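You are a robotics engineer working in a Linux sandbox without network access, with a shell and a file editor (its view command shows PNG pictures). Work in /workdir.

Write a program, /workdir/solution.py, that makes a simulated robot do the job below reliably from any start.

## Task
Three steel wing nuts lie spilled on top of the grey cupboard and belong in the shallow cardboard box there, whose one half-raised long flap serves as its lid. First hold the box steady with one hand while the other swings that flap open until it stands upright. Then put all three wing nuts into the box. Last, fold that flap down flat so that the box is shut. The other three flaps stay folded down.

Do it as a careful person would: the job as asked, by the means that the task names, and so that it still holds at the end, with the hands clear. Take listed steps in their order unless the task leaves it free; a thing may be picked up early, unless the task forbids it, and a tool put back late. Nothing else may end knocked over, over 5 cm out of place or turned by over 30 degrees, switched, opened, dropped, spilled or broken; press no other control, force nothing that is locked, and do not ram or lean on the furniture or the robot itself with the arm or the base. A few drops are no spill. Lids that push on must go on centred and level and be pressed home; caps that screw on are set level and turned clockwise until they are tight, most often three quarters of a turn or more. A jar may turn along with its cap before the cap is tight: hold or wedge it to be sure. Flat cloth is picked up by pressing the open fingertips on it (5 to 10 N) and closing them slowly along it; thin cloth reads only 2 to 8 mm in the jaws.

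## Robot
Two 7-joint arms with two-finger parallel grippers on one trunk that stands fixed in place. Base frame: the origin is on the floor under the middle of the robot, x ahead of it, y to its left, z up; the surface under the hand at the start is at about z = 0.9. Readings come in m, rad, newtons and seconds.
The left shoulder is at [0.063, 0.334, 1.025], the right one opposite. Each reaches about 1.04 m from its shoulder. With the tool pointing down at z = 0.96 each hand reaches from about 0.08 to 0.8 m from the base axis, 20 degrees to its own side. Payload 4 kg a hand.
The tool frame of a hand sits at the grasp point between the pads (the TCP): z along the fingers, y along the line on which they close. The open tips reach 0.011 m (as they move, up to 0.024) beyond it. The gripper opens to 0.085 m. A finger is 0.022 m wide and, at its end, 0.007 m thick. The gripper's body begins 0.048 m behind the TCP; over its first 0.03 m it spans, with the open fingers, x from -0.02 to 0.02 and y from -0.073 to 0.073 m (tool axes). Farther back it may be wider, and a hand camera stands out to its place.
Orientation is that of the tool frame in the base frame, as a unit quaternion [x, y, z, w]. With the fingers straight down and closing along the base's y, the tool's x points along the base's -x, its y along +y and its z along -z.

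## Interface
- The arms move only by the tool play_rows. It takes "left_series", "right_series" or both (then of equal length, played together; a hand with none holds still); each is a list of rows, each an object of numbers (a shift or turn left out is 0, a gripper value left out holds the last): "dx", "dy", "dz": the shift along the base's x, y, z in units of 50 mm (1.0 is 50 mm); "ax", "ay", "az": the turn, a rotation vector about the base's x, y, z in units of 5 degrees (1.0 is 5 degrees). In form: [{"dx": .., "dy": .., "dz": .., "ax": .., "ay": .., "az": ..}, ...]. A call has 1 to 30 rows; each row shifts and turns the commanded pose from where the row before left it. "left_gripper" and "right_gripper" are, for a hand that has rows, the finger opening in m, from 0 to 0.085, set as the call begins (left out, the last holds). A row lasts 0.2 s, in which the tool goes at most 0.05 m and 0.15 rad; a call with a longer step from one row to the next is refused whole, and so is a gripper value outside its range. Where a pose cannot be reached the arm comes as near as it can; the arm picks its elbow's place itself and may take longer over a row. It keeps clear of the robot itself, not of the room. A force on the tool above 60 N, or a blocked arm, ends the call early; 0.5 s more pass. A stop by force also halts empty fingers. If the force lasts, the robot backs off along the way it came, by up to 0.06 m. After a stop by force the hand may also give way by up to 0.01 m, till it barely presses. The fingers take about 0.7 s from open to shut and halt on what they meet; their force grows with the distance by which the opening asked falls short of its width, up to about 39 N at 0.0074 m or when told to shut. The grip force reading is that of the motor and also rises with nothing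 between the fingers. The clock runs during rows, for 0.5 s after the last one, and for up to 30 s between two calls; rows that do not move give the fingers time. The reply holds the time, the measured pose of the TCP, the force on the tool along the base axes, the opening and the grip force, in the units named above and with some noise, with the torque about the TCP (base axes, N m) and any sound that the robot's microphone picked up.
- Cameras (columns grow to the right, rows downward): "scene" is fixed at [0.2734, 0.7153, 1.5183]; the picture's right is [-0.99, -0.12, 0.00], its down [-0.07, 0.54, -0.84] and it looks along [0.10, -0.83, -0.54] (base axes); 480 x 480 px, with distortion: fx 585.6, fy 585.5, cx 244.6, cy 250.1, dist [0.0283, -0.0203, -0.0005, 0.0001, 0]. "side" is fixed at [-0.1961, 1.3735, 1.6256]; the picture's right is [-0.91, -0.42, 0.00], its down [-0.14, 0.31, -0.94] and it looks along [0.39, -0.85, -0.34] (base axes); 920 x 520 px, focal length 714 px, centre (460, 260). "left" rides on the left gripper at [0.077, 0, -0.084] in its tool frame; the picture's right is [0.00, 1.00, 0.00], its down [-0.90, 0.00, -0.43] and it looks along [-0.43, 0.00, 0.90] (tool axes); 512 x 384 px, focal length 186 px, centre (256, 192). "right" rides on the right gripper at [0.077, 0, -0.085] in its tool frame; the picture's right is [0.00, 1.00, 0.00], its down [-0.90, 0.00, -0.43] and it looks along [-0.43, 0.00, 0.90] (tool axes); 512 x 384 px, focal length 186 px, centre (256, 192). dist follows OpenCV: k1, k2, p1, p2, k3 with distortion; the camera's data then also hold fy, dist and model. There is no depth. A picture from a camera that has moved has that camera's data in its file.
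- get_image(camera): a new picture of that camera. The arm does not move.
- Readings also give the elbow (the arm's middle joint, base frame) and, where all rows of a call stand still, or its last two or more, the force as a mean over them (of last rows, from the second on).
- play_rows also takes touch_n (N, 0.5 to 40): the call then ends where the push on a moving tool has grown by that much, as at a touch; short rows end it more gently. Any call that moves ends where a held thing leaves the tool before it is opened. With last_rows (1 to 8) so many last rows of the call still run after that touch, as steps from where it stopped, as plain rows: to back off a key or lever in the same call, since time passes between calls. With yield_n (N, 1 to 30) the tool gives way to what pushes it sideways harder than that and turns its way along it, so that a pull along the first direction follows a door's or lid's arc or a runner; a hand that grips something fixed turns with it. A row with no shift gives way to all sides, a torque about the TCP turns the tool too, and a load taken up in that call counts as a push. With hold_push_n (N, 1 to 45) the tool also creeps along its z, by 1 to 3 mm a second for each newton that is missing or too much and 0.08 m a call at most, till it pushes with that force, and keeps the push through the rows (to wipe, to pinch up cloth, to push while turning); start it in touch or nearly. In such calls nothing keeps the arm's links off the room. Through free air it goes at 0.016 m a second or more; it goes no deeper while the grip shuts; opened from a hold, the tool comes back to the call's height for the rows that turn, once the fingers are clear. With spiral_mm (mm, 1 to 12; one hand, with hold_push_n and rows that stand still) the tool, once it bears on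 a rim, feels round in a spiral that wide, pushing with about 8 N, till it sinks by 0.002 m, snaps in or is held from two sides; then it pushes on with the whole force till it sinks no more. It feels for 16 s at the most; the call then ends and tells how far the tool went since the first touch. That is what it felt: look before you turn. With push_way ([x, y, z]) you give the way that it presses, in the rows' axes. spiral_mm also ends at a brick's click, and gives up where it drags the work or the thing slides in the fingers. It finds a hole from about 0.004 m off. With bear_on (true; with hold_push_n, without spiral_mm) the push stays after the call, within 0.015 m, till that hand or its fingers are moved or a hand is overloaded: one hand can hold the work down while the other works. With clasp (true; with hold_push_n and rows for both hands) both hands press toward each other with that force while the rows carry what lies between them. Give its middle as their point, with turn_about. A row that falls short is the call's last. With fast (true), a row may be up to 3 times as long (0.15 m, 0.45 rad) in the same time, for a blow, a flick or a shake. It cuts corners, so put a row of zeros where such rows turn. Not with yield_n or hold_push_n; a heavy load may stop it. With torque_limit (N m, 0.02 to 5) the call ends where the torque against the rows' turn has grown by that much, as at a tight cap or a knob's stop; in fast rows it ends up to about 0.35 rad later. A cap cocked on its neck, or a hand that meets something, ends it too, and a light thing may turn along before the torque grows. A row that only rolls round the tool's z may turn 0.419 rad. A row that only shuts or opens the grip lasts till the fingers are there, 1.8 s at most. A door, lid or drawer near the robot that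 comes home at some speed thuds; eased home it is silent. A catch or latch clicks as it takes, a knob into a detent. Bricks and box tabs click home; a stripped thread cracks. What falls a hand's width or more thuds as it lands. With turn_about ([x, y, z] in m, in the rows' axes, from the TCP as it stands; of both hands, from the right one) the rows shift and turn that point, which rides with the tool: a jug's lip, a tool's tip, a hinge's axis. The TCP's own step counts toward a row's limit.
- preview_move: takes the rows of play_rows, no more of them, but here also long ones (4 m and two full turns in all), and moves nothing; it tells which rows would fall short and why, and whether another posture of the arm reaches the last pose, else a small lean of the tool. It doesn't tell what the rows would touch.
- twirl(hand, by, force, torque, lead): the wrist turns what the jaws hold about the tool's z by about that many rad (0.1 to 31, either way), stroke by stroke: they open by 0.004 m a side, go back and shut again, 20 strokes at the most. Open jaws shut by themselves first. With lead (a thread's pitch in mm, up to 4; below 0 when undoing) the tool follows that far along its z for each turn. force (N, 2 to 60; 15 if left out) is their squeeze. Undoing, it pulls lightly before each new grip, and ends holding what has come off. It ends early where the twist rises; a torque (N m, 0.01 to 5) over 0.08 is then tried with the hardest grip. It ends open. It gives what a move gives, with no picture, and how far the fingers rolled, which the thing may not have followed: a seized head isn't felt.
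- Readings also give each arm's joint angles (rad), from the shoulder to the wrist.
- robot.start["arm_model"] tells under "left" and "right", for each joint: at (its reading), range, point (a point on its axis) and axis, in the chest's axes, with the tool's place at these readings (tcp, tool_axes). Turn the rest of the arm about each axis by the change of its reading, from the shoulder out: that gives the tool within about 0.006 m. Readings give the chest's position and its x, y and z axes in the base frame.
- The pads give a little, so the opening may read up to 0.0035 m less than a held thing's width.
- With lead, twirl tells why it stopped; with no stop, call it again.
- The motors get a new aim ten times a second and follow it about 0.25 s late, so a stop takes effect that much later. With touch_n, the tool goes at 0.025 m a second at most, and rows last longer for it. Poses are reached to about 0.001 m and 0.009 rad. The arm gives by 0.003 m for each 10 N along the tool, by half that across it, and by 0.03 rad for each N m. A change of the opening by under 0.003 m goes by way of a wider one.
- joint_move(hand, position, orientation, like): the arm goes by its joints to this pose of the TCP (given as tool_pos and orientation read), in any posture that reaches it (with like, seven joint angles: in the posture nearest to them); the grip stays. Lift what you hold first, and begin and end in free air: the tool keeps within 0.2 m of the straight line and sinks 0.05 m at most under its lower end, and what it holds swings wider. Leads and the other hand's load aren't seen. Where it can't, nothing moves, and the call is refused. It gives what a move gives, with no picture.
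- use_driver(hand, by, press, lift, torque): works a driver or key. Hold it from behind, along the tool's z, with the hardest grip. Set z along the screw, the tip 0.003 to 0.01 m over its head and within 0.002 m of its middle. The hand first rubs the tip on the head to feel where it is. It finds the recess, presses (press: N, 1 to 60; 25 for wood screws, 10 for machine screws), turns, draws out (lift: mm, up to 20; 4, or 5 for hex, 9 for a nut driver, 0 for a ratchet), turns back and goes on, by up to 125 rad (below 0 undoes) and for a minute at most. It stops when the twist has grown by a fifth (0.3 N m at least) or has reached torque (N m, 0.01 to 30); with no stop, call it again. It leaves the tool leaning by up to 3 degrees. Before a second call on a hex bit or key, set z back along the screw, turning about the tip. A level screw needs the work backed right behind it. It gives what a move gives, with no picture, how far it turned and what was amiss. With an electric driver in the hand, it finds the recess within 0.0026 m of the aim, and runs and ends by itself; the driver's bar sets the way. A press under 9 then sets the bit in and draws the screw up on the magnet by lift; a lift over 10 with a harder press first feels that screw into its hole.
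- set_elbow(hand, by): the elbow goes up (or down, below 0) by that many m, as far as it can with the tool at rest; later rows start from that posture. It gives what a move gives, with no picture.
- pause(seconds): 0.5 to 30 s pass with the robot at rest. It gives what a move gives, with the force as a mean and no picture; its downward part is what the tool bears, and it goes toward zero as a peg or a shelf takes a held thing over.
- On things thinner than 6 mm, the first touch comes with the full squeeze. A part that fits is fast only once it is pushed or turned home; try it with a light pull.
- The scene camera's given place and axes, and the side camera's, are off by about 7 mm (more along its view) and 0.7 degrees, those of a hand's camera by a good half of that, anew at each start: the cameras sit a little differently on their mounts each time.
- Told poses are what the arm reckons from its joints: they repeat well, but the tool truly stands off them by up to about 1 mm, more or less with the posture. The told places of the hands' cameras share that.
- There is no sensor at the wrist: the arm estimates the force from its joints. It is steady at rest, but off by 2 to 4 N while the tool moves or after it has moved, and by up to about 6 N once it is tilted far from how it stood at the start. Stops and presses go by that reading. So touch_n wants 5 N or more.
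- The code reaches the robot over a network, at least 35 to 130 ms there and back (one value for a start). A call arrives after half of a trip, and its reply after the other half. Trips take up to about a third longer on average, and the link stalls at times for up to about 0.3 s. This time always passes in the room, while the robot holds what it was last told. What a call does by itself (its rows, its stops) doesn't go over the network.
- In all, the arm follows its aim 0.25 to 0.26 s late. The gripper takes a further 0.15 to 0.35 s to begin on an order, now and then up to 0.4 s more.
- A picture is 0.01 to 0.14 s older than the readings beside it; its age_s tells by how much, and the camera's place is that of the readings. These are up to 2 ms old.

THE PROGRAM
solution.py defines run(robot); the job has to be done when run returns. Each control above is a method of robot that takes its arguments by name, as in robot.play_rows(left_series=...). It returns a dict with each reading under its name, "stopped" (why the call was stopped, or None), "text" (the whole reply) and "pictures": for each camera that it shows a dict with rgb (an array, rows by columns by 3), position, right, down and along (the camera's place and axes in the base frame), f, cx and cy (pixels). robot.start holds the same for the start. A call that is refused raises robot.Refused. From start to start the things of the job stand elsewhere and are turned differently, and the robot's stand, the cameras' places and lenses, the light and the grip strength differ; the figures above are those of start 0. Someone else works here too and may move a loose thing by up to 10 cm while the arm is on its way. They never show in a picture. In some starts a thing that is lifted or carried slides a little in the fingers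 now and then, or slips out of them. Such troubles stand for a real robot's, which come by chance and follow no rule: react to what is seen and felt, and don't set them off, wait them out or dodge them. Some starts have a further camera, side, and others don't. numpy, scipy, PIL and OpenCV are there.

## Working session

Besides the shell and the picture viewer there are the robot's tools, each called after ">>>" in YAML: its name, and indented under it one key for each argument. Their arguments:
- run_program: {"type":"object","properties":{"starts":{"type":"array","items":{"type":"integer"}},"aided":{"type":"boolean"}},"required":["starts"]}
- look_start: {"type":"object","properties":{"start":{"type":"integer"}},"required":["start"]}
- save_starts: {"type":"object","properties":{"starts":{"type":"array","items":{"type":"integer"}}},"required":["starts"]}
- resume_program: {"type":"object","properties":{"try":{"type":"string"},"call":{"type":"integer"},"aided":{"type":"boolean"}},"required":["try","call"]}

Start 0 reads:
t: 0.0
left_tool_pos: [0.3625, 0.1007, 1.1658]
left_orientation: [0.0, 1.0, 0.0, 0.0]
left_wrist_force: [0.0, 0.0, 0.0]
left_moment: [0.0, 0.0, 0.0]
left_gripper_width: 0.0851
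left_grasp_force: 0.1
left_joint angles: [0.604, 0.162, -0.051, 1.297, 0.009, 1.684, 2.487]
left_elbow: [0.119, 0.2959, 1.44]
right_tool_pos: [0.3448, -0.1502, 1.1659]
right_orientation: [0.0, 1.0, 0.0, 0.0]
right_wrist_force: [0.0, 0.0, 0.0]
right_moment: [0.0, 0.0, 0.0]
right_gripper_width: 0.0851
right_grasp_force: 0.1
right_joint angles: [0.182, 0.075, -0.417, 1.405, 0.031, 1.67, 2.548]
right_elbow: [0.09, -0.3311, 1.445]
chest position: [0.0001, -0.0001, 1.0248]
chest axes: [[1.0, 0.0, 0.0], [0.0, 1.0, 0.0], [0.0, 0.0, 1.0]]
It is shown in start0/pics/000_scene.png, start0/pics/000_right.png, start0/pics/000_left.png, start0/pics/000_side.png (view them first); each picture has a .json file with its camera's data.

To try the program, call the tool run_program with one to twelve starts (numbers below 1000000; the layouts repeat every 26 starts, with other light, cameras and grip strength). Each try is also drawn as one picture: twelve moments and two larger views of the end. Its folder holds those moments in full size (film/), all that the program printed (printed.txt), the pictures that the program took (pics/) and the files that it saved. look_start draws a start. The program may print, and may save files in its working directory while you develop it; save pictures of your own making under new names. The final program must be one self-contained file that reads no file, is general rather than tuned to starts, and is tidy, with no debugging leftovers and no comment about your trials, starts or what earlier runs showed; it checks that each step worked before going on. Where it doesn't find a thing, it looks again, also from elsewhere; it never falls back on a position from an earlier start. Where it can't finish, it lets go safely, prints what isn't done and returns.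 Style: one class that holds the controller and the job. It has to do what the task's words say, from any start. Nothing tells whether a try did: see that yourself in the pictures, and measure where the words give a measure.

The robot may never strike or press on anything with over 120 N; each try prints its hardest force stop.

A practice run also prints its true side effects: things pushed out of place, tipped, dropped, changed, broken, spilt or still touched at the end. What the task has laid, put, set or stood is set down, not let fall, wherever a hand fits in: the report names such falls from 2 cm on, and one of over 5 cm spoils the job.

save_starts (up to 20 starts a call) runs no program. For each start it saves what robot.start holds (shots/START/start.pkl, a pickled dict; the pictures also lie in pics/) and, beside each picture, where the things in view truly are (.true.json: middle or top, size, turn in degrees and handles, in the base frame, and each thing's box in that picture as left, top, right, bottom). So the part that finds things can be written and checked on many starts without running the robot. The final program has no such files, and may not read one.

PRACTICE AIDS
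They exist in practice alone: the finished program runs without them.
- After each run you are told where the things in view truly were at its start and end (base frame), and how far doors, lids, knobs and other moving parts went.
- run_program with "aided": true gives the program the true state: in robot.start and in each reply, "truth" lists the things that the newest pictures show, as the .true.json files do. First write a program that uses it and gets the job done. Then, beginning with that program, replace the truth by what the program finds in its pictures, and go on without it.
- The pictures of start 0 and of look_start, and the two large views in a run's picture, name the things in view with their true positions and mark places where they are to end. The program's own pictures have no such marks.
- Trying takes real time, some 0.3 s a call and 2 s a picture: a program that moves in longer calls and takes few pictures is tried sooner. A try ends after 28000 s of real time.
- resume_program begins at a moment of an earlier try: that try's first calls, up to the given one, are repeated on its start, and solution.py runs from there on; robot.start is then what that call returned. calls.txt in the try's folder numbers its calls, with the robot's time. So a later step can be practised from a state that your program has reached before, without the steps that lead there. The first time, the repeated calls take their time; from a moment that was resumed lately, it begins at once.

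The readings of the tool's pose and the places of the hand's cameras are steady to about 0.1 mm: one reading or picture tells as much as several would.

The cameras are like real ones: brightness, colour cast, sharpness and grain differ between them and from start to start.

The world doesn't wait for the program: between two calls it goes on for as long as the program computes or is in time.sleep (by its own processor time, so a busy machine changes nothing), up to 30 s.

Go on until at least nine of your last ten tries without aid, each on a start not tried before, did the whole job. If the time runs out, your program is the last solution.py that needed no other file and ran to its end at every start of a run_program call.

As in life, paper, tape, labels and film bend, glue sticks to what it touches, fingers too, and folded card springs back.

```bash
cd /workdir; ls -laR . | head -50; cat start0/pics/*.json; nproc; python3 -c "import cv2, scipy, numpy; print(cv2.__version__, scipy.__version__, numpy.__version__)"; pip list 2>/dev/null
```

```text
.:
total 16
drwxr-xr-x  4 agent agent 4096 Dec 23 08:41 .
drwxr-xr-x 22 root  root  4096 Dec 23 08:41 ..
drwxr-xr-x  2 agent agent 4096 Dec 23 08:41 pics
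drwxr-xr-x  3 agent agent 4096 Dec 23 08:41 start0

./pics:
total 8
drwxr-xr-x 2 agent agent 4096 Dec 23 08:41 .
drwxr-xr-x 4 agent agent 4096 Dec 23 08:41 ..

./start0:
total 12
drwxr-xr-x 3 agent agent 4096 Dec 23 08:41 .
drwxr-xr-x 4 agent agent 4096 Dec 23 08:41 ..
drwxr-xr-x 2 agent agent 4096 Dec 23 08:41 pics

./start0/pics:
total 1468
drwxr-xr-x 2 agent agent   4096 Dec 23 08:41 .
drwxr-xr-x 3 agent agent   4096 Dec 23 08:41 ..
-rw-r--r-- 1 agent agent    194 Jan  1  1970 000_left.json
-rw-r--r-- 1 agent agent 295425 Jan  1  1970 000_left.png
-rw-r--r-- 1 agent agent    198 Jan  1  1970 000_right.json
-rw-r--r-- 1 agent agent 255540 Jan  1  1970 000_right.png
-rw-r--r-- 1 agent agent    278 Jan  1  1970 000_scene.json
-rw-r--r-- 1 agent agent 277078 Jan  1  1970 000_scene.png
-rw-r--r-- 1 agent agent    199 Jan  1  1970 000_side.json
-rw-r--r-- 1 agent agent 640356 Jan  1  1970 000_side.png
{"position": [0.285, 0.1008, 1.2503], "right": [-0.0017, 1.0, 0.0001], "down": [0.9029, 0.0015, 0.4299], "along": [0.4299, 0.0009, -0.9029], "f": 185.9, "cx": 256.0, "cy": 192.0, "age_s": 0.044}{"position": [0.2673, -0.1509, 1.2504], "right": [-0.0021, 1.0, -0.0013], "down": [0.9035, 0.0024, 0.4287], "along": [0.4287, -0.0003, -0.9034], "f": 185.9, "cx": 256.0, "cy": 192.0, "age_s": 0.042}{"position": [0.2734, 0.7153, 1.5183], "right": [-0.9927, -0.1209, 0.0], "down": [-0.0655, 0.5376, -0.8406], "along": [0.1016, -0.8345, -0.5416], "f": 585.6, "cx": 244.6, "cy": 250.1, "fy": 585.5, "dist": [0.0283, -0.0203, -0.0005, 0.0001, 0], "model": "radial", "age_s": 0.032}{"position": [-0.1961, 1.3735, 1.6256], "right": [-0.9086, -0.4176, 0.0], "down": [-0.1427, 0.3105, -0.9398], "along": [0.3925, -0.854, -0.3417], "f": 714.3, "cx": 460.0, "cy": 260.0, "age_s": 0.043}2
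4.12.0 1.16.1 2.3.5
```

View /workdir/start0/pics/000_scene.png

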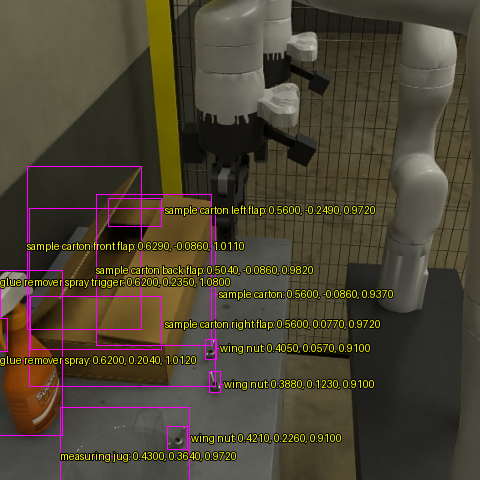

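View /workdir/start0/pics/000_right.png

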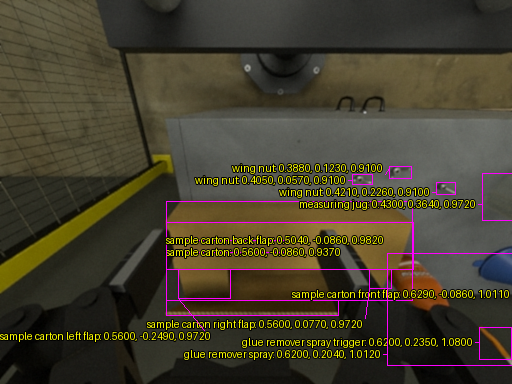

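View /workdir/start0/pics/000_left.png

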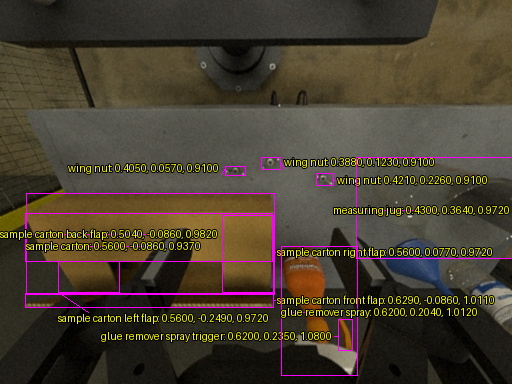

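View /workdir/start0/pics/000_side.png

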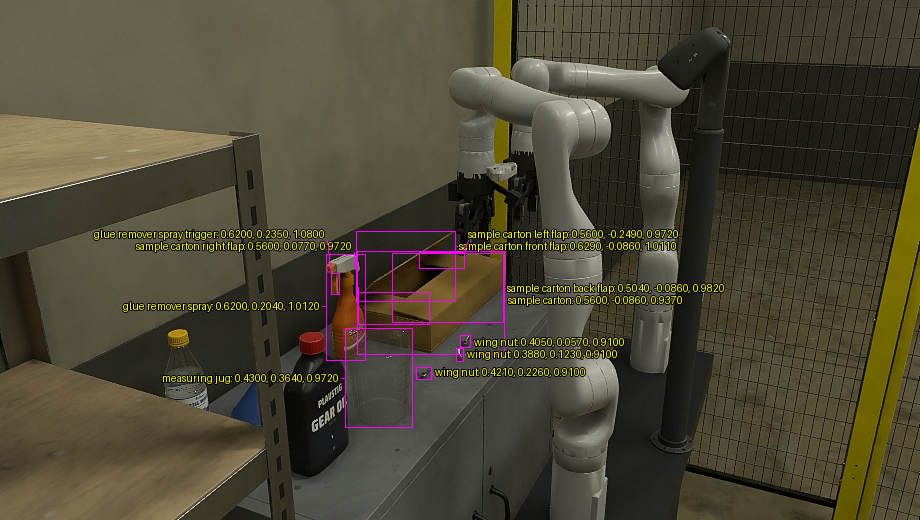

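>>> save_starts:
  starts: [0,1,2,3,4,5,6,7,8,9,10,11,12,13,14,15,16,17,18,19]

```text
shots/0: start.pkl, pics/000_scene.true.json, pics/000_right.true.json, pics/000_left.true.json, pics/000_side.true.json
shots/1: start.pkl, pics/000_scene.true.json, pics/000_right.true.json, pics/000_left.true.json, pics/000_side.true.json
shots/2: start.pkl, pics/000_scene.true.json, pics/000_right.true.json, pics/000_left.true.json, pics/000_side.true.json
shots/3: start.pkl, pics/000_scene.true.json, pics/000_right.true.json, pics/000_left.true.json, pics/000_side.true.json
shots/4: start.pkl, pics/000_scene.true.json, pics/000_right.true.json, pics/000_left.true.json, pics/000_side.true.json
shots/5: start.pkl, pics/000_scene.true.json, pics/000_right.true.json, pics/000_left.true.json, pics/000_side.true.json
shots/6: start.pkl, pics/000_scene.true.json, pics/000_right.true.json, pics/000_left.true.json, pics/000_side.true.json
shots/7: start.pkl, pics/000_scene.true.json, pics/000_right.true.json, pics/000_left.true.json, pics/000_side.true.json
shots/8: start.pkl, pics/000_scene.true.json, pics/000_right.true.json, pics/000_left.true.json, pics/000_side.true.json
shots/9: start.pkl, pics/000_scene.true.json, pics/000_right.true.json, pics/000_left.true.json, pics/000_side.true.json
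shots/10: start.pkl, pics/000_scene.true.json, pics/000_right.true.json, pics/000_left.true.json, pics/000_side.true.json
shots/11: start.pkl, pics/000_scene.true.json, pics/000_right.true.json, pics/000_left.true.json, pics/000_side.true.json
shots/12: start.pkl, pics/000_scene.true.json, pics/000_right.true.json, pics/000_left.true.json, pics/000_side.true.json
shots/13: start.pkl, pics/000_scene.true.json, pics/000_right.true.json, pics/000_left.true.json, pics/000_side.true.json
shots/14: start.pkl, pics/000_scene.true.json, pics/000_right.true.json, pics/000_left.true.json, pics/000_side.true.json
shots/15: start.pkl, pics/000_scene.true.json, pics/000_right.true.json, pics/000_left.true.json, pics/000_side.true.json
shots/16: start.pkl, pics/000_scene.true.json, pics/000_right.true.json, pics/000_left.true.json, pics/000_side.true.json
shots/17: start.pkl, pics/000_scene.true.json, pics/000_right.true.json, pics/000_left.true.json, pics/000_side.true.json
shots/18: start.pkl, pics/000_scene.true.json, pics/000_right.true.json, pics/000_left.true.json, pics/000_side.true.json
shots/19: start.pkl, pics/000_scene.true.json, pics/000_right.true.json, pics/000_left.true.json, pics/000_side.true.json
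```

>>> save_starts:
  starts: [20,21,22,23,24,25,26,27,28,29,30,31,32,33,34,35,36,37,38,39]

```text
shots/20: start.pkl, pics/000_scene.true.json, pics/000_right.true.json, pics/000_left.true.json, pics/000_side.true.json
shots/21: start.pkl, pics/000_scene.true.json, pics/000_right.true.json, pics/000_left.true.json, pics/000_side.true.json
shots/22: start.pkl, pics/000_scene.true.json, pics/000_right.true.json, pics/000_left.true.json, pics/000_side.true.json
shots/23: start.pkl, pics/000_scene.true.json, pics/000_right.true.json, pics/000_left.true.json, pics/000_side.true.json
shots/24: start.pkl, pics/000_scene.true.json, pics/000_right.true.json, pics/000_left.true.json, pics/000_side.true.json
shots/25: start.pkl, pics/000_scene.true.json, pics/000_right.true.json, pics/000_left.true.json, pics/000_side.true.json
shots/26: start.pkl, pics/000_scene.true.json, pics/000_right.true.json, pics/000_left.true.json, pics/000_side.true.json
shots/27: start.pkl, pics/000_scene.true.json, pics/000_right.true.json, pics/000_left.true.json, pics/000_side.true.json
shots/28: start.pkl, pics/000_scene.true.json, pics/000_right.true.json, pics/000_left.true.json, pics/000_side.true.json
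shots/29: start.pkl, pics/000_scene.true.json, pics/000_right.true.json, pics/000_left.true.json, pics/000_side.true.json
shots/30: start.pkl, pics/000_scene.true.json, pics/000_right.true.json, pics/000_left.true.json, pics/000_side.true.json
shots/31: start.pkl, pics/000_scene.true.json, pics/000_right.true.json, pics/000_left.true.json, pics/000_side.true.json
shots/32: start.pkl, pics/000_scene.true.json, pics/000_right.true.json, pics/000_left.true.json, pics/000_side.true.json
shots/33: start.pkl, pics/000_scene.true.json, pics/000_right.true.json, pics/000_left.true.json, pics/000_side.true.json
shots/34: start.pkl, pics/000_scene.true.json, pics/000_right.true.json, pics/000_left.true.json, pics/000_side.true.json
shots/35: start.pkl, pics/000_scene.true.json, pics/000_right.true.json, pics/000_left.true.json, pics/000_side.true.json
shots/36: start.pkl, pics/000_scene.true.json, pics/000_right.true.json, pics/000_left.true.json, pics/000_side.true.json
shots/37: start.pkl, pics/000_scene.true.json, pics/000_right.true.json, pics/000_left.true.json, pics/000_side.true.json
shots/38: start.pkl, pics/000_scene.true.json, pics/000_right.true.json, pics/000_left.true.json, pics/000_side.true.json
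shots/39: start.pkl, pics/000_scene.true.json, pics/000_right.true.json, pics/000_left.true.json, pics/000_side.true.json
```

```bash
cd /workdir; ls shots/0 shots/0/pics; cat shots/0/pics/000_scene.true.json; echo; python3 -c "
import pickle
d=pickle.load(open('shots/0/start.pkl','rb'))
for k,v in d.items():
    if k=='pictures':
        for c,p in v.items(): print(c,{a:(b.shape if a=='rgb' else b) for a,b in p.items()})
    else: print(k,repr(v))
"
```

```text
shots/0:
pics
start.pkl

shots/0/pics:
000_left.json
000_left.png
000_left.true.json
000_right.json
000_right.png
000_right.true.json
000_scene.json
000_scene.png
000_scene.true.json
000_side.json
000_side.png
000_side.true.json
{"time_s": 0.0, "things": [{"name": "sample carton", "centre": [0.56, -0.086, 0.937], "size": [0.425, 0.21, 0.075], "yaw": 90.0, "tilt": 0, "foot_top_z": [0.9, 0.975], "box": [29, 208, 215, 386]}, {"name": "sample carton front flap", "centre": [0.629, -0.086, 1.011], "handles": [[0.604, -0.086, 1.036]], "moves": "turns", "axis": [0.0, -1.0, 0.0], "pivot": [0.663, -0.086, 0.977], "now": 45.0, "shut_open": [90.0, 0.0], "box": [27, 166, 141, 329]}, {"name": "wing nut", "centre": [0.405, 0.057, 0.91], "size": [0.038, 0.012, 0.019], "yaw": -99.0, "tilt": 0, "foot_top_z": [0.9, 0.919], "box": [205, 339, 216, 359]}, {"name": "wing nut", "centre": [0.388, 0.123, 0.91], "size": [0.038, 0.012, 0.019], "yaw": -59.0, "tilt": 0, "foot_top_z": [0.9, 0.919], "box": [209, 371, 220, 392]}, {"name": "wing nut", "centre": [0.421, 0.226, 0.91], "size": [0.038, 0.012, 0.019], "yaw": 63.0, "tilt": 0, "foot_top_z": [0.9, 0.919], "box": [167, 426, 187, 449]}, {"name": "sample carton back flap", "centre": [0.504, -0.086, 0.982], "handles": [[0.54, -0.086, 0.986]], "moves": "turns", "axis": [0.0, 1.0, 0.0], "pivot":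 [0.457, -0.086, 0.977], "now": 84.0, "shut_open": [90.0, 0.0], "box": [96, 194, 211, 345]}, {"name": "sample carton right flap", "centre": [0.56, 0.077, 0.972], "handles": [[0.56, 0.042, 0.973]], "moves": "turns", "axis": [1.0, 0.0, 0.0], "pivot": [0.56, 0.125, 0.972], "now": 89.4, "shut_open": [90.0, 0.0], "box": [30, 296, 161, 349]}, {"name": "glue remover spray trigger", "centre": [0.62, 0.235, 1.08], "handles": [[0.62, 0.242, 1.075]], "moves": "turns", "axis": [-1.0, 0.0, 0.0], "pivot": [0.62, 0.231, 1.103], "now": -0.0, "shut_open": [0.0, 20.0], "box": [-7, 318, 7, 351]}, {"name": "sample carton left flap", "centre": [0.56, -0.249, 0.972], "handles": [[0.56, -0.214, 0.973]], "moves": "turns", "axis": [-1.0, 0.0, 0.0], "pivot": [0.56, -0.296, 0.972], "now": 89.4, "shut_open": [90.0, 0.0], "box": [108, 198, 161, 226]}, {"name": "glue remover spray", "centre": [0.62, 0.204, 1.012], "size": [0.099, 0.052, 0.225], "yaw": -90.0, "tilt": 0, "foot_top_z": [0.9, 1.125], "box": [-7, 270, 62, 435]}, {"name": "measuring jug", "centre": [0.43, 0.364, 0.972], "size": [0.173, 0.12, 0.145], "yaw": -90.0, "tilt": 0, "foot_top_z": [0.9, 1.045], "handles": [[0.43, 0.284, 0.98]], "box": [60, 407, 189, 502]}]}
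stopped None
text 't: 0.0\nleft_tool_pos: [0.3625, 0.1007, 1.1658]\nleft_orientation: [0.0, 1.0, 0.0, 0.0]\nleft_wrist_force: [0.0, 0.0, 0.0]\nleft_moment: [0.0, 0.0, 0.0]\nleft_gripper_width: 0.0851\nleft_grasp_force: 0.1\nleft_joint angles: [0.604, 0.162, -0.051, 1.297, 0.009, 1.684, 2.487]\nleft_elbow: [0.119, 0.2959, 1.44]\nright_tool_pos: [0.3448, -0.1502, 1.1659]\nright_orientation: [0.0, 1.0, 0.0, 0.0]\nright_wrist_force: [0.0, 0.0, 0.0]\nright_moment: [0.0, 0.0, 0.0]\nright_gripper_width: 0.0851\nright_grasp_force: 0.1\nright_joint angles: [0.182, 0.075, -0.417, 1.405, 0.031, 1.67, 2.548]\nright_elbow: [0.09, -0.3311, 1.445]\nchest position: [0.0001, -0.0001, 1.0248]\nchest axes: [[1.0, 0.0, 0.0], [0.0, 1.0, 0.0], [0.0, 0.0, 1.0]]'
t 0.0
left_tool_pos [0.3625, 0.1007, 1.1658]
left_orientation [0.0, 1.0, 0.0, 0.0]
left_wrist_force [0.0, 0.0, 0.0]
left_moment [0.0, 0.0, 0.0]
left_gripper_width 0.0851
left_grasp_force 0.1
left_joint angles [0.604, 0.162, -0.051, 1.297, 0.009, 1.684, 2.487]
left_elbow [0.119, 0.2959, 1.44]
right_tool_pos [0.3448, -0.1502, 1.1659]
right_orientation [0.0, 1.0, 0.0, 0.0]
right_wrist_force [0.0, 0.0, 0.0]
right_moment [0.0, 0.0, 0.0]
right_gripper_width 0.0851
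right_grasp_force 0.1
right_joint angles [0.182, 0.075, -0.417, 1.405, 0.031, 1.67, 2.548]
right_elbow [0.09, -0.3311, 1.445]
chest position [0.0001, -0.0001, 1.0248]
chest axes [[1.0, 0.0, 0.0], [0.0, 1.0, 0.0], [0.0, 0.0, 1.0]]
scene {'position': array([0.2734, 0.7153, 1.5183]), 'right': array([-0.9927, -0.1209,  0.    ]), 'down': array([-0.0655,  0.5376, -0.8406]), 'along': array([ 0.1016, -0.8345, -0.5416]), 'f': 585.6, 'cx': 244.6, 'cy': 250.1, 'fy': 585.5, 'dist': array([ 0.0283, -0.0203, -0.0005,  0.0001,  0.    ]), 'model': 'radial', 'age_s': 0.032, 'rgb': (480, 480, 3)}
right {'position': array([ 0.2673, -0.1509,  1.2504]), 'right': array([-0.0021,  1.    , -0.0013]), 'down': array([0.9035, 0.0024, 0.4287]), 'along': array([ 4.287e-01, -3.000e-04, -9.034e-01]), 'f': 185.9, 'cx': 256.0, 'cy': 192.0, 'age_s': 0.042, 'rgb': (384, 512, 3)}
left {'position': array([0.285 , 0.1008, 1.2503]), 'right': array([-1.7e-03,  1.0e+00,  1.0e-04]), 'down': array([0.9029, 0.0015, 0.4299]), 'along': array([ 4.299e-01,  9.000e-04, -9.029e-01]), 'f': 185.9, 'cx': 256.0, 'cy': 192.0, 'age_s': 0.044, 'rgb': (384, 512, 3)}
side {'position': array([-0.1961,  1.3735,  1.6256]), 'right': array([-0.9086, -0.4176,  0.    ]), 'down': array([-0.1427,  0.3105, -0.9398]), 'along': array([ 0.3925, -0.854 , -0.3417]), 'f': 714.3, 'cx': 460.0, 'cy': 260.0, 'age_s': 0.043, 'rgb': (520, 920, 3)}
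arm_model {'left': {'at': [0.60441, 0.16214, -0.05131, 1.29626, 0.00855, 1.68354, 2.48744], 'range': [[-3.05433, 3.05433], [-2.19911, 2.19911], [-3.05433, 3.05433], [0.03491, 2.53073], [-3.05433, 3.05433], [-2.04204, 2.04204], [-3.05433, 3.05433]], 'point': [[0.06, 0.33, -0.1284], [0.0631, 0.3344, 0.0], [0.0946, 0.3204, 0.2076], [0.1187, 0.296, 0.4153], [0.2792, 0.1649, 0.4388], [0.3626, 0.1008, 0.4507], [0.3625, 0.1007, 0.2832]], 'axis': [[0.0, 0.0, -1.0], [0.5683, 0.8228, 0.0], [0.1328, -0.0917, 0.9869], [0.6092, 0.793, -0.0083], [0.7886, -0.6046, 0.1123], [0.6084, 0.7936, 0.0002], [0.0, 0.0002, -1.0]], 'slides': [False, False, False, False, False, False, False], 'tcp': [0.3625, 0.1007, 0.1412], 'tool_axes': [[-1.0, -0.0001, 0.0], [-0.0001, 1.0, 0.0002], [0.0, 0.0002, -1.0]]}, 'right': {'at': [0.18169, 0.07505, -0.41661, 1.40447, 0.03072, 1.66941, 2.54748], 'range': [[-3.05433, 3.05433], [-2.19911, 2.19911], [-3.05433, 3.05433], [0.03491, 2.53073], [-3.05433, 3.05433], [-2.04204, 2.04204], [-3.05433, 3.05433]], 'point': [[0.06, -0.33, -0.1284], [0.061, -0.3353, 0.0], [0.0777, -0.3387, 0.2098], [0.0896, -0.3306, 0.4198], [0.2579, -0.2092, 0.4403], [0.3451, -0.15, 0.4506], [0.3449, -0.15, 0.2831]], 'axis': [[0.0, 0.0, 1.0], [-0.1807, 0.9835, 0.0], [-0.0738, -0.0136, -0.9972], [-0.5621, 0.8265, 0.0304], [-0.8246, -0.5573, -0.0973], [-0.5599, 0.8286, -0.0002], [0.0008, 0.0008, 1.0]], 'slides': [False, False, False, False, False, False, False], 'tcp': [0.3448, -0.1501, 0.1411], 'tool_axes': [[-1.0, -0.0002, 0.0008], [-0.0002, 1.0, -0.0008], [-0.0008, -0.0008, -1.0]]}}
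```

```bash
cd /workdir; mkdir -p dev; cat > dev/truth.py <<'E'
import json,glob,pickle
import numpy as np
def truth(s):
    T={}
    for f in sorted(glob.glob(f'/workdir/shots/{s}/pics/*.true.json')):
        for t in json.load(open(f))['things']:
            T[(t['name'],tuple(t['centre']))]=t
    return list(T.values())
def start(s):
    return pickle.load(open(f'/workdir/shots/{s}/start.pkl','rb'))
if __name__=='__main__':
  for s in range(40):
    d=start(s)
    print('=====',s,list(d['pictures']),d['left_tool_pos'],d['right_tool_pos'],d['left_orientation'],d['right_orientation'],d['chest position'])
    for t in sorted(truth(s),key=lambda t:t['name']):
        if 'pivot' in t: print('  ',t['name'],t['centre'],'piv',t['pivot'],'ax',t['axis'],t['now'],t['handles'])
        else: print('  ',t['name'],t['centre'],t['size'],t['yaw'],t['tilt'],t['foot_top_z'])
E
python3 dev/truth.py | head -220
```

```text
===== 0 ['scene', 'right', 'left', 'side'] [0.3625, 0.1007, 1.1658] [0.3448, -0.1502, 1.1659] [0.0, 1.0, 0.0, 0.0] [0.0, 1.0, 0.0, 0.0] [0.0001, -0.0001, 1.0248]
   glue remover spray [0.62, 0.204, 1.012] [0.099, 0.052, 0.225] -90.0 0 [0.9, 1.125]
   glue remover spray trigger [0.62, 0.235, 1.08] piv [0.62, 0.231, 1.103] ax [-1.0, 0.0, 0.0] -0.0 [[0.62, 0.242, 1.075]]
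   measuring jug [0.43, 0.364, 0.972] [0.173, 0.12, 0.145] -90.0 0 [0.9, 1.045]
   sample carton [0.56, -0.086, 0.937] [0.425, 0.21, 0.075] 90.0 0 [0.9, 0.975]
   sample carton back flap [0.504, -0.086, 0.982] piv [0.457, -0.086, 0.977] ax [0.0, 1.0, 0.0] 84.0 [[0.54, -0.086, 0.986]]
   sample carton front flap [0.629, -0.086, 1.011] piv [0.663, -0.086, 0.977] ax [0.0, -1.0, 0.0] 45.0 [[0.604, -0.086, 1.036]]
   sample carton left flap [0.56, -0.249, 0.972] piv [0.56, -0.296, 0.972] ax [-1.0, 0.0, 0.0] 89.4 [[0.56, -0.214, 0.973]]
   sample carton right flap [0.56, 0.077, 0.972] piv [0.56, 0.125, 0.972] ax [1.0, 0.0, 0.0] 89.4 [[0.56, 0.042, 0.973]]
   wing nut [0.405, 0.057, 0.91] [0.038, 0.012, 0.019] -99.0 0 [0.9, 0.919]
   wing nut [0.388, 0.123, 0.91] [0.038, 0.012, 0.019] -59.0 0 [0.9, 0.919]
   wing nut [0.421, 0.226, 0.91] [0.038, 0.012, 0.019] 63.0 0 [0.9, 0.919]
===== 1 ['scene', 'right', 'left', 'side'] [0.3662, 0.0871, 1.1664] [0.3678, -0.2764, 1.1926] [0.0, 1.0, -0.001, 0.002] [0.0, 1.0, 0.0, 0.0] [-0.0001, -0.0001, 1.0249]Traceback (most recent call last):
  File "/workdir/dev/truth.py", line 15, in <module>
    for t in sorted(truth(s),key=lambda t:t['name']):
                    ~~~~~^^^
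  File "/workdir/dev/truth.py", line 7, in truth
    T[(t['name'],tuple(t['centre']))]=t
                       ~^^^^^^^^^^
KeyError: 'centre'
```

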